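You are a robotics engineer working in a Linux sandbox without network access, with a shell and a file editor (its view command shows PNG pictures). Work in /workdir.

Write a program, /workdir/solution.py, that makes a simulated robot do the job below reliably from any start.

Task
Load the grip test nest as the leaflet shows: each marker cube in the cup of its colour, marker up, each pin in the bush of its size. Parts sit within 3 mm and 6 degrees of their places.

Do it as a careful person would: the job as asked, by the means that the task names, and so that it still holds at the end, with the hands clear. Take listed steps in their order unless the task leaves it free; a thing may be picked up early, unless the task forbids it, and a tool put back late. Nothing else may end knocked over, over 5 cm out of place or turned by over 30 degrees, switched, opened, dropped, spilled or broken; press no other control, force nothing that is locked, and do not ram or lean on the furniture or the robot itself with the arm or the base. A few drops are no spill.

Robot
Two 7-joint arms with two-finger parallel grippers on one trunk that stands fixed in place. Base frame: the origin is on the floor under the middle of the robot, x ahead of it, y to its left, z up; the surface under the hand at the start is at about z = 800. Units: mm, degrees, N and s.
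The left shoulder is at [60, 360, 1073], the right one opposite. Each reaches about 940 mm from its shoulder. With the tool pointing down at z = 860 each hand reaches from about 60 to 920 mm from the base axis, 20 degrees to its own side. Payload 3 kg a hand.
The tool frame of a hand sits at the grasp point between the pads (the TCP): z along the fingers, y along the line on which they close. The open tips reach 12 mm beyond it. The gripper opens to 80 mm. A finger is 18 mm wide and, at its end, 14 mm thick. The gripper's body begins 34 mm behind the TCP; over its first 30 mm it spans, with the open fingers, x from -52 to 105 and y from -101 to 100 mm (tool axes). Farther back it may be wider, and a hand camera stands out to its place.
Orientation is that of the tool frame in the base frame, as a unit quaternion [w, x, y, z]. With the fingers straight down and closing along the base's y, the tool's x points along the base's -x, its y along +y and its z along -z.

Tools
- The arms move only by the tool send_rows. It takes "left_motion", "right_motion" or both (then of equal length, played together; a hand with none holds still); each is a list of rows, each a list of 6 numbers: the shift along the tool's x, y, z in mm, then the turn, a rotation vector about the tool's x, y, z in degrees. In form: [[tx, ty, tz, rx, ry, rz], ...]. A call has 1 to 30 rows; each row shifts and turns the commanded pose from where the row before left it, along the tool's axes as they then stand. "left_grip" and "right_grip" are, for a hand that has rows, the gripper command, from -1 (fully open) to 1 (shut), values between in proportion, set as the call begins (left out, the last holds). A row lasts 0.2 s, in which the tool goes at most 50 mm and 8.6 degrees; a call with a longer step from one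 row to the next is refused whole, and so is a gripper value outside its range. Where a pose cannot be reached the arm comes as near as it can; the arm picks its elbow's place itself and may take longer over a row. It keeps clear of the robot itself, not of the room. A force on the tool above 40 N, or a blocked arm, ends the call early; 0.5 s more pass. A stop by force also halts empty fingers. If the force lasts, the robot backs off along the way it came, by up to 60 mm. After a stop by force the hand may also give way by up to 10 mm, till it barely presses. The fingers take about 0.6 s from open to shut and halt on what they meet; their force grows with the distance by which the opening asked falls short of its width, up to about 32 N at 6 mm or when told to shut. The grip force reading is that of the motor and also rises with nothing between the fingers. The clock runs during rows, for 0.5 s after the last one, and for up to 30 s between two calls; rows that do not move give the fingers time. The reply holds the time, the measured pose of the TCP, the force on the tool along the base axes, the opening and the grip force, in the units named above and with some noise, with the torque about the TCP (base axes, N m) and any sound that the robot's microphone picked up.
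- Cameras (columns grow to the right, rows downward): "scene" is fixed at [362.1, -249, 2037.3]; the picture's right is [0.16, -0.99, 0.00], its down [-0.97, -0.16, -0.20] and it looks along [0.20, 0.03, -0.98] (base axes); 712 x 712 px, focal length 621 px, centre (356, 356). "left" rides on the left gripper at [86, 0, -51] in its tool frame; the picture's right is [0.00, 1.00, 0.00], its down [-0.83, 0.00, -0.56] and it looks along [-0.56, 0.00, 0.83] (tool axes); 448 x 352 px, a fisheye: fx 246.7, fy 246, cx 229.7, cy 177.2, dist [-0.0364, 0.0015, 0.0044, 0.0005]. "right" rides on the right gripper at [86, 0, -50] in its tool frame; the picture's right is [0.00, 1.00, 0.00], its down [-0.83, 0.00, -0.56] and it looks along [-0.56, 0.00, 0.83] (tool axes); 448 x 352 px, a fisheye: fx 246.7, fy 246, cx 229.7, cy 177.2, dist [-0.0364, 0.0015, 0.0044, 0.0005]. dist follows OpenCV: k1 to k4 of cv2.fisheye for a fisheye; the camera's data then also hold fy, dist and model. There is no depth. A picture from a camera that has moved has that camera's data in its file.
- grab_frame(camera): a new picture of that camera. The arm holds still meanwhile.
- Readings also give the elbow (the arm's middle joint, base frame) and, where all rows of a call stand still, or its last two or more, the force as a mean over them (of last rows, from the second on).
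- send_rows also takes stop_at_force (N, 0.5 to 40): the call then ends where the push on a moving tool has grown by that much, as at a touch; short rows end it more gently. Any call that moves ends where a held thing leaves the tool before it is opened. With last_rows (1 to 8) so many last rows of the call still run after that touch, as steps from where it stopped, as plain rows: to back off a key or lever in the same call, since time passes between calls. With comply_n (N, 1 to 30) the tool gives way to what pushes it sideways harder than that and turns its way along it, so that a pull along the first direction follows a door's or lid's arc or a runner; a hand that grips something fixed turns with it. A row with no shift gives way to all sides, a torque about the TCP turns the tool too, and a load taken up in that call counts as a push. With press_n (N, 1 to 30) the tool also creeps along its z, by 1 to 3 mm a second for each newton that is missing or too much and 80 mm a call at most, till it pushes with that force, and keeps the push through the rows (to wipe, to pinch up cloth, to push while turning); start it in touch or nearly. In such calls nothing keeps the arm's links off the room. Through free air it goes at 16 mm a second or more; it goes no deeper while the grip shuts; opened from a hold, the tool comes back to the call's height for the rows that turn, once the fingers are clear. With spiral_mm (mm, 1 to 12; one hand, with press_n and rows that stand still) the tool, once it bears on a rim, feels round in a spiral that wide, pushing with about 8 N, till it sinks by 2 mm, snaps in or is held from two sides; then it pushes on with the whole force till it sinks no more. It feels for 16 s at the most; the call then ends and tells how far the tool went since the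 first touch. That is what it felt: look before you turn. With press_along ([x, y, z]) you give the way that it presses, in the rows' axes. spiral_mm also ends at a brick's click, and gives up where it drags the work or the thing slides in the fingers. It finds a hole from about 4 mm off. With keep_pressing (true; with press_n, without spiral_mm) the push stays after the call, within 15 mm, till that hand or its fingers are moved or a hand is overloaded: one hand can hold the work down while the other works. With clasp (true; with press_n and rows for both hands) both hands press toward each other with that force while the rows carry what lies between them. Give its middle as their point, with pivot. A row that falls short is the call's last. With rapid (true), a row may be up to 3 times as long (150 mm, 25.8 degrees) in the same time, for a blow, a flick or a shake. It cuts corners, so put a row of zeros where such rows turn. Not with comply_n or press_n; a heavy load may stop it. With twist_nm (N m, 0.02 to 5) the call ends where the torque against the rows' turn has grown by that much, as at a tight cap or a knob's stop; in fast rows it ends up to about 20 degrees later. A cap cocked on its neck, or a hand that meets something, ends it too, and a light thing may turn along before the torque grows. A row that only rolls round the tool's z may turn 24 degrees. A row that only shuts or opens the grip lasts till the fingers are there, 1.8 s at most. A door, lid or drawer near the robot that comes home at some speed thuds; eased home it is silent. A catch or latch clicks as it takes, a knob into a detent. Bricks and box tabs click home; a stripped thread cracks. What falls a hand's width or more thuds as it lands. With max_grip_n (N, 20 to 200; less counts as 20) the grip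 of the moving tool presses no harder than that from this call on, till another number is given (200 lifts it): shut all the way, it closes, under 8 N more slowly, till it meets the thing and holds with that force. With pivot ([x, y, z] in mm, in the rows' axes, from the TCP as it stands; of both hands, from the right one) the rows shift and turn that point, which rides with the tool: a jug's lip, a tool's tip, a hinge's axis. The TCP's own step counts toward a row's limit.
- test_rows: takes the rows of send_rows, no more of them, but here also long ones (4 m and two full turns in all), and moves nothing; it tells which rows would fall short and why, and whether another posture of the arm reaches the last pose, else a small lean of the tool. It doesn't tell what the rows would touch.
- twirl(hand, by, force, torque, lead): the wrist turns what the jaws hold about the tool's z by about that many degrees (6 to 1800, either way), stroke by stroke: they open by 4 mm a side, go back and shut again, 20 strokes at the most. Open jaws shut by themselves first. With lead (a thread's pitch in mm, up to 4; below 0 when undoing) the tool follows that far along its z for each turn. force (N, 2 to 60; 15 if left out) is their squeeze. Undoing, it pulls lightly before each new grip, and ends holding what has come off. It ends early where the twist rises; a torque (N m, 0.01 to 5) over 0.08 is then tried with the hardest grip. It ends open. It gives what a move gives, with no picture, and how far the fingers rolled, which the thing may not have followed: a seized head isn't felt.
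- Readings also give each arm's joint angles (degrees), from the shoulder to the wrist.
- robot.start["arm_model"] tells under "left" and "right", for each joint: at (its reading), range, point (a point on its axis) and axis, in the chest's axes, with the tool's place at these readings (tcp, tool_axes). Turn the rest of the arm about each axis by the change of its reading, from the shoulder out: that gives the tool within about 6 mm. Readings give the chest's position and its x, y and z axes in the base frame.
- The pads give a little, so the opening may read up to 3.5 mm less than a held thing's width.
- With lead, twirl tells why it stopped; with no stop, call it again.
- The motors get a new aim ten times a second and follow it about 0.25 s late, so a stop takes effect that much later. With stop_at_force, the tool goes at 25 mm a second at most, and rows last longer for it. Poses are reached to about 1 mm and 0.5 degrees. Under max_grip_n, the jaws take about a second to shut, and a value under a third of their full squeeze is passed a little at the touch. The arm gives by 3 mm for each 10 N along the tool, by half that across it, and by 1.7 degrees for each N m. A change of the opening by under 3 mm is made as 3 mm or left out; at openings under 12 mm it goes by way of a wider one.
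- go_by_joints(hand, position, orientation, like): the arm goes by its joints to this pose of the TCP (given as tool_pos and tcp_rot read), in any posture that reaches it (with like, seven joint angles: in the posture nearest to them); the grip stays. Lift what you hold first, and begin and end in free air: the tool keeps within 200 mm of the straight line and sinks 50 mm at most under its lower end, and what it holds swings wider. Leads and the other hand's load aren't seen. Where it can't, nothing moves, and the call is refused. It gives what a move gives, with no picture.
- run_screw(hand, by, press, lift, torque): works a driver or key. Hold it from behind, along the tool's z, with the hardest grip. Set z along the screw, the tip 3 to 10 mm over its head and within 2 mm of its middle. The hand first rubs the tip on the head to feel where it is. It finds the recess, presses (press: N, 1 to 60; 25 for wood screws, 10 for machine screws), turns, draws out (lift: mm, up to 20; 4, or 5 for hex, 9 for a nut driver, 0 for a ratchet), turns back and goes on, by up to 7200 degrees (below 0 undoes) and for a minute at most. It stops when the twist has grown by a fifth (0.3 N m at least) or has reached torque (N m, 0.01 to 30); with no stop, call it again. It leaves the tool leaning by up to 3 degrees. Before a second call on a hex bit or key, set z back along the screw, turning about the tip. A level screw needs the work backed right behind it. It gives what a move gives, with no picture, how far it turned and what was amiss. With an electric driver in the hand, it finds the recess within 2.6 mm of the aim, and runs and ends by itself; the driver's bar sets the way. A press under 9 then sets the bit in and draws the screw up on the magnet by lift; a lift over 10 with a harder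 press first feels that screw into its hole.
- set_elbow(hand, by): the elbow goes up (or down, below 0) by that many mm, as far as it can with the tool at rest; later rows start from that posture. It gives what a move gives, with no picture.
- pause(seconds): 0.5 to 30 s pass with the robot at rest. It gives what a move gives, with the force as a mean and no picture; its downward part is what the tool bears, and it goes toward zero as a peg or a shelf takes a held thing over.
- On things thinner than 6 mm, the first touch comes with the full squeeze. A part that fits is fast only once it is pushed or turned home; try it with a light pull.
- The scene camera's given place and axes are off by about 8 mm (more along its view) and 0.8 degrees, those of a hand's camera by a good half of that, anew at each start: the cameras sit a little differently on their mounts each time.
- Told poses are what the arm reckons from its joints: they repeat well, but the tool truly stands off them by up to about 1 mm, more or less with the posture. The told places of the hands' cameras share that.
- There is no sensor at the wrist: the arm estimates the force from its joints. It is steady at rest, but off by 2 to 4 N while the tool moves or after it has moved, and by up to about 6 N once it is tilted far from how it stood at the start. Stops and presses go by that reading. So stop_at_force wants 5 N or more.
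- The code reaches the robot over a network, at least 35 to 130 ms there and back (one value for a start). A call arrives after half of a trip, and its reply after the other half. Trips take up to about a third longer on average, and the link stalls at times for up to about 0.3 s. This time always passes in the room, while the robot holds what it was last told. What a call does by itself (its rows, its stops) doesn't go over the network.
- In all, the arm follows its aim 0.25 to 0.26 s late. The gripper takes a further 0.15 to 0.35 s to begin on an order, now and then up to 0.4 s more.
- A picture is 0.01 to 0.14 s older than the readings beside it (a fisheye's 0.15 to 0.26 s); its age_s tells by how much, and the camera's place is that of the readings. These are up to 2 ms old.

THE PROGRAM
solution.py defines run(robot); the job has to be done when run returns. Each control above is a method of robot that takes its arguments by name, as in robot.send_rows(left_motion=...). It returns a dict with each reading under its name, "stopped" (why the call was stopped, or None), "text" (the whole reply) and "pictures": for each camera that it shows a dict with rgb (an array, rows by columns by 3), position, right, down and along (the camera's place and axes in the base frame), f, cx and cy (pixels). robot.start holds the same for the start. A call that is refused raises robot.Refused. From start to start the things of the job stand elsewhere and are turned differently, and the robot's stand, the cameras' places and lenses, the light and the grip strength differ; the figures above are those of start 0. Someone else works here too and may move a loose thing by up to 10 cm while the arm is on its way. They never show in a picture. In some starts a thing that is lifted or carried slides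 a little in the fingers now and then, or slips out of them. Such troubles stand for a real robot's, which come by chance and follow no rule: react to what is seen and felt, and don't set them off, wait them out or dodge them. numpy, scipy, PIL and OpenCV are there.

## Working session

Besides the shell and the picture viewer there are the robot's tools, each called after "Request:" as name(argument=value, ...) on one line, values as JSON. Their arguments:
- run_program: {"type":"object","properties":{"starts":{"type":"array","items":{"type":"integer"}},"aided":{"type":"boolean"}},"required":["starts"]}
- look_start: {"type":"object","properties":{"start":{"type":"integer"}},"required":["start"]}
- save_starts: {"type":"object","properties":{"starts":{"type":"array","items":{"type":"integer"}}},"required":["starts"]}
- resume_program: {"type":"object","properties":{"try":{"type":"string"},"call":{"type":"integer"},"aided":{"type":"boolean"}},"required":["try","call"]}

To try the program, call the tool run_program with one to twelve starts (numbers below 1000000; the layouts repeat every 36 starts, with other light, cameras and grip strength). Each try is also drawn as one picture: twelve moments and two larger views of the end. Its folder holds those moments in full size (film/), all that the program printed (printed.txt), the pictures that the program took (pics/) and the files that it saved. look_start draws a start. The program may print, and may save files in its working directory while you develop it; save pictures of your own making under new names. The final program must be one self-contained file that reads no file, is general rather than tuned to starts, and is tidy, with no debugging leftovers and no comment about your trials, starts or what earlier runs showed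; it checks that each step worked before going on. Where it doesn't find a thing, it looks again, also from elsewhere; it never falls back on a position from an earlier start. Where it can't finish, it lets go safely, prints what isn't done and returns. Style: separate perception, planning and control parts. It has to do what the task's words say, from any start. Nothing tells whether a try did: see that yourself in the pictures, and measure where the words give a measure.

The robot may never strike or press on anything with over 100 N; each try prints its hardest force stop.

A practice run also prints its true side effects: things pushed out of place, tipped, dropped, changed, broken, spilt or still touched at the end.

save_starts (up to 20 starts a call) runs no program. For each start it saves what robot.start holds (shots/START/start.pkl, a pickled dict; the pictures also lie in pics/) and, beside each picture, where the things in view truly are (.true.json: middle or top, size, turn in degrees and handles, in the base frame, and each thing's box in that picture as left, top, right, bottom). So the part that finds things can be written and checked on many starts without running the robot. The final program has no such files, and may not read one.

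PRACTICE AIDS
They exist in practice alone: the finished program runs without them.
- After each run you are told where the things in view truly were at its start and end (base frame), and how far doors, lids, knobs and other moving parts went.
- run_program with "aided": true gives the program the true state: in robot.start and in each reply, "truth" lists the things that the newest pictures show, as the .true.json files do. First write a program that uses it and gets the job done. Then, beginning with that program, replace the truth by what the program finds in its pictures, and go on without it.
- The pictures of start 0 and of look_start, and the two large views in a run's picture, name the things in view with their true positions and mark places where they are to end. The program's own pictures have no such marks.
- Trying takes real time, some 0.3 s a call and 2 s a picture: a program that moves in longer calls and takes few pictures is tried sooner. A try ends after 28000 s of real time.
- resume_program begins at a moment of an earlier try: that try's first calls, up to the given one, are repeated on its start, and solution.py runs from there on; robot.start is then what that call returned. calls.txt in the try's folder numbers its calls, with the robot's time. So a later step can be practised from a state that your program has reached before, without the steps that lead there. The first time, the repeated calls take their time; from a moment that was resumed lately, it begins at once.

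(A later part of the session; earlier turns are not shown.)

```bash
cd /workdir && ls -la . src dev runs && cat build.sh && cat src/a_geometry.py src/b_shapes.py
```

```text
.:
total 92
drwxr-xr-x  9 agent agent  4096 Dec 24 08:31 .
drwxr-xr-x 22 root  root   4096 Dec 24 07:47 ..
-rwxr-xr-x  1 agent agent    54 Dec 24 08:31 build.sh
-rw-r--r--  1 agent agent 37216 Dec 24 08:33 core.py
drwxr-xr-x  2 agent agent  4096 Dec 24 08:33 dev
drwxr-xr-x  2 agent agent  4096 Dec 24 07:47 pics
drwxr-xr-x  5 agent agent  4096 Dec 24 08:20 runs
drwxr-xr-x 38 agent agent  4096 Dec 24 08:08 shots
-rw-r--r--  1 agent agent  4729 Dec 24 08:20 solution.py
drwxr-xr-x  2 agent agent  4096 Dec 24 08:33 src
drwxr-xr-x  3 agent agent  4096 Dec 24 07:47 start0
-rw-r--r--  1 agent agent   264 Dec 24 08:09 truth.py
drwxr-xr-x  2 agent agent  4096 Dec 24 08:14 v

dev:
total 64
drwxr-xr-x 2 agent agent 4096 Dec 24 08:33 .
drwxr-xr-x 9 agent agent 4096 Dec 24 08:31 ..
-rw-r--r-- 1 agent agent 1686 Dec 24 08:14 cam.py
-rw-r--r-- 1 agent agent 1567 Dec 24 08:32 colours.py
-rw-r--r-- 1 agent agent 3286 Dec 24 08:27 decode.py
-rw-r--r-- 1 agent agent  618 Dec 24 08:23 kin0.py
-rw-r--r-- 1 agent agent 1673 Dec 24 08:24 kin1.py
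-rw-r--r-- 1 agent agent  278 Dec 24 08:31 m0.pkl
-rw-r--r-- 1 agent agent  618 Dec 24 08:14 mont.py
-rw-r--r-- 1 agent agent  696 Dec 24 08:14 nestfit.py
-rw-r--r-- 1 agent agent 4001 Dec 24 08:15 nestfit2.py
-rw-r--r-- 1 agent agent 2028 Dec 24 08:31 nestfit3.py
-rw-r--r-- 1 agent agent  624 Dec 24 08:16 nestx.npy
-rw-r--r-- 1 agent agent 1228 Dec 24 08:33 t_detect.py
-rw-r--r-- 1 agent agent 1427 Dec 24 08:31 util.py
-rw-r--r-- 1 agent agent 1689 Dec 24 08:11 xlib.py

runs:
total 20
drwxr-xr-x 5 agent agent 4096 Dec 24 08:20 .
drwxr-xr-x 9 agent agent 4096 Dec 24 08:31 ..
drwxr-xr-x 3 agent agent 4096 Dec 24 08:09 003_start10
drwxr-xr-x 4 agent agent 4096 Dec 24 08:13 004_start0
drwxr-xr-x 4 agent agent 4096 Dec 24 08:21 005_start30

src:
total 52
drwxr-xr-x 2 agent agent  4096 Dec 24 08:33 .
drwxr-xr-x 9 agent agent  4096 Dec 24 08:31 ..
-rw-r--r-- 1 agent agent  6932 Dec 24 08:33 a_geometry.py
-rw-r--r-- 1 agent agent 13384 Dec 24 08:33 b_shapes.py
-rw-r--r-- 1 agent agent 10616 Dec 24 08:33 c_view.py
-rw-r--r-- 1 agent agent  6284 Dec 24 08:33 d_detect.py
#!/bin/bash
cd /workdir; cat src/[a-z]_*.py > core.py
"""Loads the grip test nest: five marker cubes into their cups, three pins into their bushes.

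The parts go in the leaflet's order and each marker is turned as the leaflet draws it.  The file
has five sections: geometry, the shapes of the things, perception (pictures to poses), planning
(poses to grasps and paths) and control (moves, checks and the job).  Units: mm, degrees, N.
"""
import functools
import itertools
from collections import namedtuple

import cv2
import numpy as np
from scipy.spatial.transform import Rotation

# ======================================================================================
# Geometry.  A pose is a 4 x 4 matrix; most helpers also take stacks of them.
# ======================================================================================

X, Y, Z = np.eye(3)
TOOL_DOWN = np.diag([-1.0, 1.0, -1.0])


def unit(v):
    return v / (np.linalg.norm(v, axis=-1, keepdims=True) + 1e-12)


def wrap(degrees):
    return (degrees + 180.0) % 360.0 - 180.0


def turn(axis, degrees):
    """The rotation (or rotations) about a unit axis."""
    cross = np.cross(np.eye(3), axis)
    a = np.radians(np.asarray(degrees, float))[..., None, None]
    return np.eye(3) + np.sin(a) * cross + (1.0 - np.cos(a)) * (cross @ cross)


def turn_onto(a, b):
    """The smallest rotation that takes direction a to direction b."""
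    return Rotation.align_vectors([b], [a])[0].as_matrix()


def from_rotvec(degrees):
    return Rotation.from_rotvec(degrees, degrees=True).as_matrix()


def to_rotvec(rotation):
    return Rotation.from_matrix(rotation).as_rotvec(degrees=True)


def pose(position=(0.0, 0.0, 0.0), rotation=np.eye(3)):
    position, rotation = np.asarray(position, float), np.asarray(rotation, float)
    result = np.zeros(np.broadcast_shapes(position.shape[:-1], rotation.shape[:-2]) + (4, 4))
    result[..., :3, :3], result[..., :3, 3], result[..., 3, 3] = rotation, position, 1.0
    return result


def flat(x, y, z, yaw=0.0):
    return pose((x, y, z), turn(Z, yaw))


def pos(poses):
    return poses[..., :3, 3]


def rot(poses):
    return poses[..., :3, :3]


def inverse(poses):
    back = np.swapaxes(rot(poses), -1, -2)
    return pose(-(back @ pos(poses)[..., None])[..., 0], back)


def transform(frame, points):
    return np.asarray(points, float) @ rot(frame).T + pos(frame)


def shifted(poses, shift):
    return pose(pos(poses) + shift, rot(poses))


def yaw_of(poses):
    return np.degrees(np.arctan2(poses[..., 1, 0], poses[..., 0, 0]))


def angle_between(a, b):
    return np.degrees(np.arccos(np.clip(np.sum(a * b, axis=-1), -1.0, 1.0)))


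def apart(a, b):
    """The distance and the angle between two poses."""
    return np.linalg.norm(pos(a) - pos(b)), np.linalg.norm(to_rotvec(rot(a).T @ rot(b)))


def tool_rotation(yaw, pitch=0.0, roll=0.0):
    """Fingers down at no pitch and roll; a pitch above 0 raises the camera's side."""
    return turn(Z, yaw) @ TOOL_DOWN @ turn(Y, pitch) @ turn(X, roll)


def tool_angles(rotation):
    """Yaw, pitch and roll as tool_rotation takes them."""
    yaw, pitch, roll = Rotation.from_matrix(rotation @ TOOL_DOWN).as_euler("ZYX", degrees=True)
    return np.array([yaw, pitch, -roll])


class Boxes:
    """A solid, or several, as a set of oriented boxes."""

    def __init__(self, frames=(), halves=()):
        self.frames = np.reshape(frames, (-1, 4, 4))
        self.halves = np.reshape(halves, (-1, 3))

    @classmethod
    def span(cls, xs, ys, zs, frame=np.eye(4)):
        bounds = np.array([xs, ys, zs], float)
        return cls(frame @ pose(bounds.mean(1)), np.ptp(bounds, axis=1) / 2)

    @classmethod
    def column(cls, radius, zs, frame=np.eye(4)):
        """An upright cylinder, as the octagon within it."""
        long, short = radius * 0.924, radius * 0.383
        return cls.join(cls.span((-long, long), (-short, short), zs, frame @ flat(0, 0, 0, a))
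                        for a in (0, 45, 90, 135))

    @classmethod
    def join(cls, solids):
        solids = [cls(), *solids]
        return cls(np.concatenate([s.frames for s in solids]),
                   np.concatenate([s.halves for s in solids]))

    def __add__(self, other):
        return Boxes.join([self, other])

    def placed(self, frame):
        return Boxes(frame @ self.frames, self.halves)

    def grown(self, margin):
        return Boxes(self.frames, self.halves + margin)

    def local(self, points):
        """The points in the axes of each box: boxes by points by 3."""
        return (points[None] - pos(self.frames)[:, None]) @ rot(self.frames)

    def distance(self, points):
        """How far each point lies from the nearest box."""
        outside = np.maximum(np.abs(self.local(points)) - self.halves[:, None], 0.0)
        return np.linalg.norm(outside, axis=2).min(0, initial=np.inf)

    def hide(self, points, eye):
        """Which points have a box between them and the eye."""
        start = self.local(points)
        step = self.local(eye[None]) - start
        step[np.abs(step) < 1e-9] = 1e-9
        reach = np.copysign(self.halves[:, None], step)
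        enter, leave = ((-reach - start) / step).max(2), ((reach - start) / step).min(2)
        return ((leave > np.maximum(enter, 0.0)) & (enter < 1.0)).any(0)

    def clearance(self, poses, others, limit=30.0):
        """For this solid at each pose, its gap to the others up to limit; below 0 in overlap."""
        mine = poses[:, None] @ self.frames
        centres = others.local(pos(mine).reshape(-1, 3))
        rough = np.linalg.norm(np.maximum(np.abs(centres) - others.halves[:, None], 0.0), axis=2)
        rough = rough.reshape(len(others.halves), *mine.shape[:2])
        other, index, own = np.nonzero(rough - np.linalg.norm(self.halves, axis=1) < limit)
        result = np.full(len(poses), float(limit))
        relative = inverse(others.frames)[other] @ mine[index, own]
        np.minimum.at(result, index, box_gap(others.halves[other], self.halves[own], relative))
        return result


def box_gap(half_a, half_b, b_in_a):
    """The widest gap along the fifteen separating axes, for pairs of boxes."""
    r, t, size = rot(b_in_a), pos(b_in_a), np.abs(rot(b_in_a))
    gap = (np.abs(t) - half_a - np.einsum("nij,nj->ni", size, half_b)).max(1)
    along_b = np.abs(np.einsum("ni,nij->nj", t, r))
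    gap = np.maximum(gap, (along_b - half_b - np.einsum("ni,nij->nj", half_a, size)).max(1))
    for i, j in itertools.product(range(3), repeat=2):
        i1, i2, j1, j2 = (i + 1) % 3, (i + 2) % 3, (j + 1) % 3, (j + 2) % 3
        length = np.hypot(r[:, i1, j], r[:, i2, j])
        free = (np.abs(t[:, i2] * r[:, i1, j] - t[:, i1] * r[:, i2, j])
                - half_a[:, i1] * size[:, i2, j] - half_a[:, i2] * size[:, i1, j]
                - half_b[:, j1] * size[:, i, j2] - half_b[:, j2] * size[:, i, j1])
        gap = np.where(length > 0.05, np.maximum(gap, free / np.maximum(length, 0.05)), gap)
    return gap


# ======================================================================================
# The things: their solid shapes, and the edges that they show to a camera.
# ======================================================================================

TABLE_Z = 800.0
ORDER = ("blue", "yellow", "red", "green", "orange", "copper", "steel", "brass")
HUES = {"blue": (-126, 25), "yellow": (45, 10), "red": (3, 9), "green": (129, 25),
        "orange": (20, 8), "copper": (21, 10), "brass": (40, 10)}  # middle and spread
HUE_AXES = np.array([[1.0, -0.5, -0.5], [0.0, 0.866, -0.866]])
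MARKERS = {"blue": "11011 01110 01010 01011 11100", "yellow": "11100 00101 10110 01001 11011",
           "red": "10110 01101 11001 00111 10010", "green": "01101 10011 00110 11100 01011",
           "orange": "00111 11010 01001 10101 01110"}
BENCH_MARKER = "011100 001000 100100 000001 010010 111011"
PIN_RADII = {"copper": 10.5, "steel": 6.5, "brass": 8.5}

BRIGHTER = np.ones(3) / 3.0
EITHER_WAY = np.zeros(3)

# Samples of edges: where they are, their direction, a direction into their inner side and how
# the colour changes toward that side (EITHER_WAY where that depends on light and background).
Edges = namedtuple("Edges", "points along inward contrast")


def edges(points, along, inward, contrast):
    return Edges(*np.broadcast_arrays(points, along, inward, contrast))


def join_edges(groups):
    return Edges(*(np.concatenate(field) for field in zip(*groups)))


def place_edges(group, frame):
    return Edges(transform(frame, group.points), group.along @ rot(frame).T,
                 group.inward @ rot(frame).T, group.contrast)


def pick_edges(group, keep):
    return Edges(*(field[keep] for field in group))


def line(middle, along, half, inward, contrast, count=7):
    steps = np.linspace(-half, half, count)[:, None]
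    return edges(middle + steps * along, along, inward, contrast)


def circle(centre, radius, contrast, count=20):
    """A level circle, whose inner side is toward its centre."""
    outward = turn(Z, np.arange(count) * 360.0 / count) @ X
    return edges(centre + radius * outward, np.cross(Z, outward), -outward, contrast)


def tint(name):
    """The change of colour from grey toward a thing's own."""
    if name not in HUES:
        return EITHER_WAY
    return unit(turn(Z, HUES[name][0])[:2, 0] @ HUE_AXES)


def box_edges(half, eye, outline, crease, count=7):
    """The outline and the creases of a box round the origin."""
    groups = []
    for i, j in ((0, 1), (0, 2), (1, 2)):
        along = np.eye(3)[3 - i - j]
        for a, b in itertools.product(np.outer((1, -1), np.eye(3)[i]), np.outer((1, -1), np.eye(3)[j])):
            middle = (a + b) * half
            facing = np.array([a, b]) @ unit(eye - middle)
            if facing.max() > 0.12 and np.abs(facing).min() > 0.03:
                inward = -b if facing[0] > facing[1] else -a
                contrast = crease if facing.min() > 0 else outline
                groups.append(line(middle, along, 0.8 * half @ along, inward, contrast, count))
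    return join_edges(groups)


class Marker:
    """A square black and white pattern in the plane z = 0, with a black frame on white."""

    def __init__(self, rows, side):
        self.bits = np.array([[int(c) for c in row] for row in rows.split()], np.uint8)
        self.side = side
        cells = np.pad(np.pad(self.bits, 1), 1, constant_values=1).astype(float)
        step, mid = side / (len(cells) - 2), (len(cells) - 1) / 2
        groups = []
        for (di, dj), across, along in (((0, 1), X, Y), ((1, 0), -Y, X)):
            for (i, j), change in np.ndenumerate(np.diff(cells, axis=dj)):
                if change:
                    middle = step * np.array([j + dj / 2 - mid, mid - i - di / 2, 0.0])
                    groups.append(edges(middle[None], along, across * change, BRIGHTER))
        self.pattern = join_edges(groups)
        self.corners = side / 2 * np.array([[-1, 1, 0], [1, 1, 0], [1, -1, 0], [-1, -1, 0]])


class Thing:
    """Something on the bench; its pose is None while that is not known."""

    solid = Boxes()
    convex = True

    def __init__(self, name):
        self.name, self.pose = name, None

    def edges(self, eye):
        """The edges that face an eye; both in the thing's own axes."""
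        raise NotImplementedError


class Cube(Thing):
    """A coloured die with its marker on the face toward +z."""

    HALF = 19.0
    width = 2 * HALF
    solid = Boxes(np.eye(4), [HALF] * 3)

    def __init__(self, name):
        super().__init__(name)
        self.marker = Marker(MARKERS[name], 28.9)

    def sides(self, eye):
        return box_edges(np.full(3, self.HALF - 0.2), eye, tint(self.name), EITHER_WAY, 9)

    def edges(self, eye):
        body = self.sides(eye)
        if unit(eye - self.HALF * Z)[2] < 0.2:
            return pick_edges(body, body.contrast.any(1))
        body = pick_edges(body, body.contrast.any(1) & (body.points[:, 2] < self.HALF - 1))
        return join_edges([body, place_edges(self.marker.pattern, pose(self.HALF * Z))])


class Pin(Thing):
    """A metal cylinder along z whose ends are alike."""

    HALF = 30.0
    CHAMFER = 0.8

    def __init__(self, name):
        super().__init__(name)
        self.radius = PIN_RADII[name]
        self.width = 2 * self.radius
        self.solid = Boxes.column(self.radius, (-self.HALF, self.HALF))

    def edges(self, eye):
        groups, colour = [], tint(self.name)
        off_axis = np.hypot(*eye[:2])
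        if off_axis > 2 * self.radius:
            spread = np.degrees(np.arccos(self.radius / off_axis))
            for outward in turn(Z, [spread, -spread]) @ (eye * (1, 1, 0) / off_axis):
                groups.append(line(self.radius * outward, Z, self.HALF - 3, -outward, colour, 19))
        for end in (Z, -Z):
            rim = circle(end * (self.HALF - self.CHAMFER / 2), self.radius - self.CHAMFER / 2, colour)
            sight = unit(eye - rim.points)
            wall, cap = -np.sum(sight * rim.inward, 1), sight @ end
            far_side = pick_edges(rim, (wall < -0.1) & (cap > 0.1))
            near_side = pick_edges(rim, (wall > 0.1) & (cap < -0.05))
            crease = pick_edges(rim, (wall > 0.1) & (cap > 0.35))
            groups += [far_side, edges(near_side.points, near_side.along, -end, colour),
                       edges(*crease[:3], EITHER_WAY)]
        return join_edges(groups)


class Nest(Thing):
    """The plate with its cups and bushes; the origin is on the table under its middle."""

    PLATE = (98.0, 125.0, 8.0)
    CUPS = {"blue": (0.0, -25.5, 842.0, 45.0), "yellow": (-61.0, 35.5, 826.0, 30.0),
            "red": (61.0, 35.5, 826.0, 0.0), "green": (-61.0, -86.5, 812.0, 15.0),
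            "orange": (61.0, -86.5, 812.0, -30.0)}
    CUP_INNER, CUP_OUTER, CUP_DEPTH = 20.25, 23.6, 12.0
    BUSHES = {"copper": (-60.0, 102.45), "steel": (0.0, 102.45), "brass": (60.0, 102.45)}
    BUSH_PLAY, BUSH_WALL, BUSH_TOP, BUSH_FLOOR = 0.35, 4.4, 29.4, 8.0
    convex = False

    def __init__(self):
        super().__init__("nest")
        self.filled = set()
        x, y, top = self.PLATE
        inner, outer = self.CUP_INNER, self.CUP_OUTER
        solids = [Boxes.span((-x, x), (-y, y), (0, top))]
        for name in self.CUPS:
            floor = self.cup(name)
            solids.append(Boxes.span((-outer, outer), (-outer, outer), (-pos(floor)[2], 0), floor))
            solids += [Boxes.span((inner, outer), (-outer, outer), (0, self.CUP_DEPTH),
                                  floor @ flat(0, 0, 0, a)) for a in (0, 90, 180, 270)]
        for name, place in self.BUSHES.items():
            solids.append(Boxes.column(self.bore(name) + self.BUSH_WALL, (0, self.BUSH_TOP),
                                       flat(*place, 0)))
        self.solid = Boxes.join(solids)

    def cup(self, name):
        x, y, floor, yaw = self.CUPS[name]
        return flat(x, y, floor - TABLE_Z, yaw)

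    def bore(self, name):
        return PIN_RADII[name] + self.BUSH_PLAY

    def seat(self, part):
        """Where a part belongs, in the base frame."""
        if part.name in self.CUPS:
            return self.pose @ self.cup(part.name) @ pose(part.HALF * Z)
        return self.pose @ flat(*self.BUSHES[part.name], self.BUSH_FLOOR + part.HALF)

    def depth(self, part):
        """How deep a part sits in its seat."""
        return self.CUP_DEPTH if part.name in self.CUPS else self.BUSH_TOP - self.BUSH_FLOOR

    def edges(self, eye):
        groups = []
        for name, quarter in itertools.product(self.CUPS, (0, 90, 180, 270)):
            frame = self.cup(name) @ flat(0, 0, 0, quarter)
            groups.append(place_edges(self.wall_edges(name, transform(inverse(frame), eye)), frame))
        for name, place in self.BUSHES.items():
            top = np.array([*place, self.BUSH_TOP])
            outer = circle(top, self.bore(name) + self.BUSH_WALL, -BRIGHTER)
            wall = -np.sum(unit(eye - outer.points) * outer.inward, 1)
            groups += [pick_edges(outer, wall < -0.03),
                       edges(*pick_edges(outer, wall > 0.15)[:3], BRIGHTER)]
            if name not in self.filled:
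                groups.append(circle(top, self.bore(name), -BRIGHTER))
        return join_edges(groups)

    def wall_edges(self, name, eye):
        """Where the colour of the cup wall at +x ends, on its outer and its inner side."""
        groups, top = [], self.CUP_DEPTH * Z
        for x, outward in ((self.CUP_OUTER, X), (self.CUP_INNER, -X)):
            if (eye - x * X) @ outward > 0:
                groups.append(line(x * X, Y, 15.0, Z - outward, tint(name)))
            else:
                groups.append(line(x * X + top, Y, 15.0, -outward, tint(name)))
        return join_edges(groups[:1] if name in self.filled else groups)


class PinBlock(Thing):
    """The block in which the pins are stored; the origin is on the table under its middle."""

    HALVES = np.array([65.0, 25.0, 15.0])
    HOLES = {"copper": 42.0, "steel": 0.0, "brass": -42.0}
    FLOOR = 6.0
    solid = Boxes(pose(HALVES[2] * Z), HALVES)

    def __init__(self):
        super().__init__("pin block")

    def slot(self, pin):
        """A pin in its hole, in the block's axes."""
        return flat(self.HOLES[pin.name], 0, self.FLOOR + pin.HALF)

    def edges(self, eye):
        middle = self.HALVES[2] * Z
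        body = box_edges(self.HALVES - 0.3, eye - middle, EITHER_WAY, EITHER_WAY, 12)
        return place_edges(body, pose(middle))


class Rack(Thing):
    """The tray with six pockets for cubes; the origin is on the table under its middle."""

    HALVES = np.array([110.0, 77.0, 11.0])
    PITCH, POCKET, FLOOR = 66.0, 22.0, 8.0
    POCKETS = {"yellow": (-66.0, 33.0), "orange": (0.0, 33.0),
               "red": (-66.0, -33.0), "green": (0.0, -33.0)}
    convex = False

    def __init__(self):
        super().__init__("rack")
        (x, y, _), top, rib = self.HALVES, 2 * self.HALVES[2], self.PITCH / 2 - self.POCKET
        solids = [Boxes.span((-x, x), (-y, y), (0, self.FLOOR))]
        solids += [Boxes.span((-x, x), (v - rib, v + rib), (0, top)) for v in (-66, 0, 66)]
        solids += [Boxes.span((u - rib, u + rib), (-y, y), (0, top)) for u in (-99, -33, 33, 99)]
        self.solid = Boxes.join(solids)

    def edges(self, eye):
        middle = self.HALVES[2] * Z
        groups = [place_edges(box_edges(self.HALVES, eye - middle, EITHER_WAY, EITHER_WAY, 12),
                              pose(middle))]
        for u, v, out in itertools.product((-66, 0, 66), (-33, 33), (X, Y, -X, -Y)):
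            rim = np.array([u, v, 2 * self.HALVES[2]]) + self.POCKET * out
            groups.append(line(rim, np.cross(Z, out), 14.0, out, BRIGHTER, 4))
        return join_edges(groups)


class Group(Thing):
    """Things that keep their places to each other, given as (thing, pose in the group) pairs."""

    convex = False

    def __init__(self, members):
        super().__init__("group")
        self.members = members
        self.solid = Boxes.join(thing.solid.placed(place) for thing, place in members)

    def edges(self, eye):
        return join_edges(place_edges(thing.edges(transform(inverse(place), eye)), place)
                          for thing, place in self.members)


class BenchMarker(Thing):
    """The large marker in the bench's corner, from which the fixed furniture is reckoned."""

    marker = Marker(BENCH_MARKER, 82.0)

    def __init__(self):
        super().__init__("bench")

    def edges(self, eye):
        return self.marker.pattern


# The hand, in the tool's axes.
PALM = Boxes.span((-25, 25), (-103, 103), (-56, -34))
WRIST = Boxes.join([Boxes.span((-32, 32), (-107, 107), (-155, -56)),
                    Boxes.span((-53, -28), (-19, 19), (-86, -43)),
                    Boxes.span((-47, 47), (-47, 47), (-270, -100))])
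CAMERA = pose((86.0, 0.0, -51.0), turn(Y, -34.0))
CAMERA_BODY = (Boxes.span((-14, 14), (-14, 14), (-26, 1), CAMERA)
               + Boxes.span((30, 90), (-8, 8), (-105, -62)))


def gripper(opening):
    return Boxes.join([PALM, WRIST, CAMERA_BODY, fingers(opening)])


def fingers(opening):
    steps = ((9.5, (0, 15), (-10, 12)), (10, (7, 21), (-18, -10)), (11, (9, 27), (-35, -18)))
    return Boxes.join(Boxes.span((-x, x), side * (opening / 2 + np.array(ys)), zs)
                      for side in (1, -1) for x, ys, zs in steps)
```

```bash
cd /workdir && cat src/c_view.py src/d_detect.py
```

```text
# ======================================================================================
# Perception
# ======================================================================================


class Mount:
    """How a camera truly sits, relative to the place that is told for it."""

    def __init__(self):
        self.offset = np.eye(4)


class View:
    """One picture, balanced so that the bench is a neutral grey of 1, with its camera model."""

    def __init__(self, picture, mount, tool=None, opening=80.0):
        axes = np.array([picture["right"], picture["down"], picture["along"]], float).T
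        self.told = pose(picture["position"], Rotation.from_matrix(axes).as_matrix())
        self.mount, self.tool = mount, tool
        self.focal = np.array([picture["f"], picture.get("fy", picture["f"])])
        self.centre = np.array([picture["cx"], picture["cy"]])
        self.fisheye = picture["dist"] if picture.get("model") == "fisheye" else None
        self.hand = Boxes() if tool is None else (PALM + fingers(opening)).grown(1.0).placed(tool)
        self.rgb = picture["rgb"]
        image = cv2.GaussianBlur(self.rgb.astype(np.float32), (0, 0), 0.6)
        pixels = image[::4, ::4].reshape(-1, 3)
        low, high = np.percentile(pixels.sum(1), (55, 85))
        grey = np.median(pixels[(pixels.sum(1) >= low) & (pixels.sum(1) <= high)], axis=0)
        self.image = image / np.maximum(grey, 1.0)

    @property
    def camera(self):
        return self.told @ self.mount.offset

    @property
    def eye(self):
        return pos(self.camera)

    def bend(self, angle):
        return np.polyval([*self.fisheye[::-1], 1.0], angle * angle)

    def project(self, points):
        local = (points - self.eye) @ rot(self.camera)
        if self.fisheye is None:
            return local[..., :2] / np.maximum(local[..., 2:], 1.0) * self.focal + self.centre
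        radius = np.linalg.norm(local[..., :2], axis=-1, keepdims=True) + 1e-9
        angle = np.arctan2(radius, local[..., 2:])
        return local[..., :2] * angle * self.bend(angle) / radius * self.focal + self.centre

    def rays(self, pixels):
        plane = (np.asarray(pixels, float) - self.centre) / self.focal
        radius = np.linalg.norm(plane, axis=-1, keepdims=True) + 1e-9
        angle = np.arctan(radius)
        if self.fisheye is not None:
            for _ in range(6):
                angle = radius / self.bend(angle)
        local = np.concatenate([plane * np.sin(angle) / radius, np.cos(angle)], axis=-1)
        return local @ rot(self.camera).T

    def on_level(self, pixels, z):
        """Where the rays of these pixels meet the level plane at height z."""
        rays = self.rays(pixels)
        return self.eye + rays * (z - self.eye[2]) / np.minimum(rays[..., 2:], -0.02)

    def within(self, pixels, margin=4):
        inside = ((pixels > margin) & (pixels < np.array(self.rgb.shape[1::-1]) - 1 - margin)).all(-1)
        if self.fisheye is not None:
            inside &= np.linalg.norm(pixels - self.centre, axis=-1) < 232 - margin
        return inside

    def sample(self, pixels, image=None):
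        """The image at a two-dimensional array of pixels."""
        return cv2.remap(self.image if image is None else image, pixels.astype(np.float32), None,
                         cv2.INTER_LINEAR, borderMode=cv2.BORDER_CONSTANT)

    def chroma(self):
        """Hue and saturation of each pixel."""
        a, b = np.moveaxis(self.image @ HUE_AXES.T.astype(np.float32), 2, 0)
        return np.degrees(np.arctan2(b, a)), np.hypot(a, b) / (self.image.mean(2) + 0.1)

    def likeness(self, name):
        """From 0 to 1, how much each pixel has the named thing's colour."""
        (hue, saturation), (middle, spread) = self.chroma, HUES[name]
        strong = np.clip((saturation - 0.14) / 0.16, 0.0, 1.0)
        return (strong * np.exp(-(wrap(hue - middle) / spread) ** 4)).astype(np.float32)

    def shows(self, points, others):
        """Which points are in the picture and hidden neither by the hand nor by the others."""
        return self.within(self.project(points)) & ~(self.hand + others).hide(points, self.eye)


def visible_edges(thing, place, view, others):
    own = Boxes() if thing.convex else thing.solid.grown(-0.3).placed(place)
    group = place_edges(thing.edges(transform(inverse(place), view.eye)), place)
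    return pick_edges(group, view.shows(group.points, others + own))


# Edge samples matched in a picture: the model's points, the pixels found for them, the edges'
# normals in the picture, the trust in each, and how many samples were looked for.
Matches = namedtuple("Matches", "points pixels normals weights sought")


def match_edges(view, group, window):
    """Finds each model edge in the picture, within window pixels across it."""
    if not len(group.points):
        return Matches(np.zeros((0, 3)), np.zeros((0, 2)), np.zeros((0, 2)), np.zeros(0), 0)
    pixels = view.project(group.points)
    along = unit(view.project(group.points + 0.1 * group.along) - pixels)
    normals = along[:, ::-1] * (1, -1)
    inward = view.project(group.points + 0.1 * group.inward) - pixels
    normals *= np.sign(np.sum(normals * inward, 1, keepdims=True) + 1e-12)
    steps = np.arange(-np.ceil(2 * window) - 2, np.ceil(2 * window) + 3) / 2
    track = pixels[:, None] + steps[:, None] * normals[:, None]
    profile = np.mean([view.sample(track + k * along[:, None]) for k in (-1.3, 0, 1.3)], axis=0)
    slope, steps = profile[:, 2:] - profile[:, :-2], steps[2:-2]
    response = np.where(group.contrast.any(1)[:, None], np.einsum("nkc,nc->nk", slope, group.contrast),
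                        np.sqrt(np.mean(slope ** 2, axis=2)))
    before, here, after = response[:, :-2], response[:, 1:-1], response[:, 2:]
    peaks = np.where((here > before) & (here >= after) & (here > 0.012), here, 0.0)
    best = (np.sqrt(peaks) * np.exp(-(steps / window) ** 2)).argmax(1)
    rows = np.arange(len(best))
    found = peaks[rows, best] > 0
    before, here, after = before[rows, best], here[rows, best], after[rows, best]
    offset = steps[best] + 0.25 * (before - after) / np.minimum(before - 2 * here + after, -1e-9)
    return Matches(group.points[found], (pixels + offset[:, None] * normals)[found], normals[found],
                   np.minimum(here[found] / 0.05, 1.0), len(found))


def freedom(shift=30.0, lift=30.0, tilt=20.0, spin=20.0):
    """How far a fit may take a pose from its first guess, along and about the base axes."""
    return np.array([shift, shift, lift, tilt, tilt, spin])


ON_LEVEL = freedom(lift=0.05, tilt=0.01)
UPRIGHT = freedom(tilt=0.01)
ANY_WAY = freedom()
MOUNT_PLAY = np.array([4.0, 4.0, 4.0, 0.5, 0.5, 0.5])
COARSE, FINE = (8.0, 5.0, 3.0, 2.0, 1.5), (3.0, 2.0, 1.5)
PIXEL_NOISE = 0.5

# A fitted pose, the share of the model's edges that the pictures confirm, and their number.
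Fit = namedtuple("Fit", "pose share count")


def twist_between(a, b):
    return np.r_[pos(b) - pos(a), to_rotvec(rot(b) @ rot(a).T)]


def edge_errors(view, matches, points):
    """The pixel errors across the edges, and their gradients with respect to the points."""
    pixels = view.project(points)
    gradient = np.stack([np.sum((view.project(points + 0.05 * axis) - pixels) * matches.normals, 1)
                         for axis in np.eye(3)], axis=1) / 0.05
    return np.sum((pixels - matches.pixels) * matches.normals, 1), gradient


def fit_together(guesses, views, others, play, windows=COARSE, mount=None, axes=np.eye(3)):
    """Fits things, given as (thing, pose) pairs, to the views; also their mount, if given.

    play is the freedom of each pose along and about the given axes.
    """
    places = [place.copy() for _, place in guesses]
    whiten = np.kron(np.eye(2), axes.T) / play[:, None]
    for window in windows:
        sightings = []
        for (index, (thing, _)), view in itertools.product(enumerate(guesses), views):
            rest = Boxes.join(t.solid.placed(p) for (t, _), p in zip(guesses, places) if t is not thing)
            matches = match_edges(view, visible_edges(thing, places[index], view, others + rest), window)
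            sightings.append((index, view, matches, transform(inverse(places[index]), matches.points)))
        for _ in range(3):
            size = 6 * len(places) + 6
            normal, right = np.zeros((size, size)), np.zeros(size)
            for index, view, matches, local in sightings:
                points = transform(places[index], local)
                error, gradient = edge_errors(view, matches, points)
                jacobian = np.zeros((len(error), size))
                jacobian[:, 6 * index:6 * index + 6] = np.c_[
                    gradient, np.radians(np.cross(points - pos(places[index]), gradient))]
                if mount:
                    jacobian[:, -6:] = -np.c_[gradient @ rot(view.told), np.radians(
                        np.cross(points - view.eye, gradient)) @ rot(view.told)]
                weight = matches.weights / (1 + (error / max(0.4, window / 3)) ** 2) / PIXEL_NOISE ** 2
                normal += jacobian.T @ (weight[:, None] * jacobian)
                right -= jacobian.T @ (weight * error)
            priors = [(whiten, twist_between(guess, place)) for (_, guess), place in zip(guesses, places)]
            priors.append((np.diag(1 / MOUNT_PLAY), twist_between(np.eye(4), (mount or Mount()).offset)))
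            for index, (scale, offset) in enumerate(priors):
                block = slice(6 * index, 6 * index + 6)
                normal[block, block] += scale.T @ scale
                right[block] -= scale.T @ scale @ offset
            *steps, mount_step = np.linalg.solve(normal, right).reshape(-1, 6)
            places = [nudged(place, step) for place, step in zip(places, steps)]
            if mount:
                mount.offset = nudged(mount.offset, mount_step)
    confirmed, sought = np.zeros(len(places)), np.zeros(len(places))
    for index, view, matches, local in sightings:
        error = edge_errors(view, matches, transform(places[index], local))[0]
        confirmed[index] += np.sum(np.minimum(2 * matches.weights, 1.0) * (np.abs(error) < 1.0))
        sought[index] += matches.sought
    return [Fit(place, good / max(total, 1), good) for place, good, total in zip(places, confirmed, sought)]


def nudged(place, twist):
    return pose(pos(place) + twist[:3], from_rotvec(twist[3:]) @ rot(place))


def fit(thing, guess, views, others, play, windows=COARSE, axes=np.eye(3)):
    return fit_together([(thing, guess)], views, others, play, windows, axes=axes)[0]


# ---- First guesses from a whole picture ----


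def marker_corners(view, marker):
    """The corners, in pixels, of each place where the picture shows this marker."""
    zoom = 3 if view.fisheye is None else 2
    codes = cv2.aruco.Dictionary.getByteListFromBits(marker.bits)
    settings = cv2.aruco.DetectorParameters()
    settings.adaptiveThreshWinSizeMin, settings.adaptiveThreshWinSizeMax = 11, 51
    settings.adaptiveThreshWinSizeStep = 20
    settings.polygonalApproxAccuracyRate = 0.06
    settings.minMarkerDistanceRate = 0.02
    settings.errorCorrectionRate = 1.0
    settings.perspectiveRemoveIgnoredMarginPerCell = 0.25
    settings.perspectiveRemovePixelPerCell = 8
    detector = cv2.aruco.ArucoDetector(cv2.aruco.Dictionary(codes, len(marker.bits), 2), settings)
    grey = cv2.resize(view.rgb.min(2), None, fx=zoom, fy=zoom, interpolation=cv2.INTER_CUBIC)
    return [(corners[0] + 0.5) / zoom - 0.5 for corners in detector.detectMarkers(grey)[0]]


def rigid_match(local, seen):
    """The level pose that lays the local points on the seen ones."""
    a, b = local - local.mean(0), seen - seen.mean(0)
    yaw = np.degrees(np.arctan2(np.sum(np.cross(a, b)[:, 2]), np.sum(a[:, :2] * b[:, :2])))
    return pose(seen.mean(0) - turn(Z, yaw) @ local.mean(0), turn(Z, yaw))


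def level_markers(view, marker, z):
    """Poses of the marker, taken to lie level at height z."""
    spots = [view.on_level(corners, z) for corners in marker_corners(view, marker)]
    sides = [np.linalg.norm(spot - np.roll(spot, 1, axis=0), axis=1) for spot in spots]
    return [rigid_match(marker.corners, spot) for spot, side in zip(spots, sides)
            if np.abs(side / marker.side - 1).max() < 0.3]


def free_markers(view, marker):
    """Poses of the marker, however it lies; each sighting allows two."""
    places = []
    for corners in marker_corners(view, marker):
        rays = view.rays(corners)
        facing = pose(view.eye, turn_onto(Z, unit(rays.mean(0))))
        local = rays @ rot(facing)
        _, turns, shifts, _ = cv2.solvePnPGeneric(
            marker.corners.astype(float), np.ascontiguousarray(local[:, :2] / local[:, 2:]),
            np.eye(3), None, flags=cv2.SOLVEPNP_IPPE_SQUARE)
        places += [facing @ pose(t.ravel(), cv2.Rodrigues(r)[0]) for r, t in zip(turns, shifts)]
    return places


def level_grid(centre, reach, step, z):
    """A square of points at height z; rows run along y and columns along x."""
    steps = np.arange(-reach, reach + step / 2, step)
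    return np.stack(np.broadcast_arrays(centre[0] + steps, centre[1] + steps[:, None], z), axis=-1)


def nest_guess(view, nest):
    """The pose that puts a ring of each cup's colour where that cup belongs."""
    step, centre = 4.0, view.on_level(view.centre, TABLE_Z)
    reach = 700.0 if view.fisheye is None else 360.0
    radius = np.linalg.norm(level_grid((0, 0), 40, step, 0), axis=2)
    ring, off = (radius > 19) & (radius < 32), (radius < 12) | (radius > 36)
    kernel = (ring / ring.sum() - 0.6 * off / off.sum()).astype(np.float32)
    rings = {}
    for name, (_, _, floor, _) in nest.CUPS.items():
        grid = level_grid(centre, reach, step, floor + nest.CUP_DEPTH)
        rings[name] = np.clip(cv2.filter2D(view.sample(view.project(grid), view.likeness(name)), -1, kernel), 0, 0.45)
    best = (-1.0, None)
    for yaw in np.arange(0.0, 360.0, 3.0):
        total = 0.0
        for name, plane in rings.items():
            dx, dy, _ = turn(Z, yaw) @ pos(nest.cup(name)) / step
            total = total + cv2.warpAffine(plane, np.float32([[1, 0, -dx], [0, 1, -dy]]), plane.shape)
        x, y, _ = grid[np.unravel_index(total.argmax(), total.shape)]
        best = max(best, (total.max(), flat(x, y, TABLE_Z, yaw)), key=lambda entry: entry[0])
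    return best[1]


def colour_patches(view, name, z, known=Boxes()):
    """Patches of a part's colour and size, as points at height z, but not on the known solids."""
    mask = view.likeness(name) > 0.5
    if len(known.halves) and len(rows):
        mask[rows, columns] = ~known.hide(view.on_level(np.c_[columns, rows], TABLE_Z), view.eye)
    mask = cv2.morphologyEx(mask.astype(np.uint8), cv2.MORPH_OPEN, np.ones((2, 2), np.uint8))
    count, labels = cv2.connectedComponents(mask)
    patches = []
    for label in range(1, count):
        points = view.on_level(np.argwhere(labels == label)[:, ::-1], z)
        distance = np.linalg.norm(points.mean(0) - view.eye)
        area = len(points) * (distance / view.focal[0]) ** 2
        if 120 < area < 4500 and len(points) >= 25 and (view.fisheye is None or distance < 650):
            patches.append(points)
    return sorted(patches, key=len, reverse=True)[:8]


def block_guesses(view, block, stored):
    """Poses of the pin block that put its coloured pins on patches of their colours."""
    z = TABLE_Z + block.FLOOR + 44.0
    spots = {pin.name: [patch.mean(0) for patch in colour_patches(view, pin.name, z)]
             for pin in stored if pin.name in HUES}
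    holes = {name: np.array([block.HOLES[name], 0.0, z - TABLE_Z]) for name in spots}
    if len(spots) == 2:
        local = np.array(list(holes.values()))
        return [rigid_match(local, np.array(pair)) for pair in itertools.product(*spots.values())
                if abs(np.linalg.norm(pair[0] - pair[1]) - np.linalg.norm(local[0] - local[1])) < 14]
    return [pose(spot, turn(Z, yaw)) @ pose(-holes[name])
            for name in spots for spot in spots[name][:3] for yaw in range(0, 360, 12)]


def best_fit(thing, guesses, views, others, play, keep=3, windows=COARSE, axes=np.eye(3)):
    """Tries each guess briefly, fits the likeliest in full and returns the best, or None."""
    if len(guesses) > keep:
        trials = [fit(thing, guess, views, others, play, (windows[0], 3.0), axes) for guess in guesses]
        guesses = [trial.pose for trial in sorted(trials, key=merit, reverse=True)[:keep]]
    return max((fit(thing, guess, views, others, play, windows, axes) for guess in guesses),
               key=merit, default=None)


def merit(result):
    """A fit's share of confirmed edges, lessened where few of them were in sight."""
    return 0.0 if result is None else result.share * result.count / (result.count + 6.0)
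```

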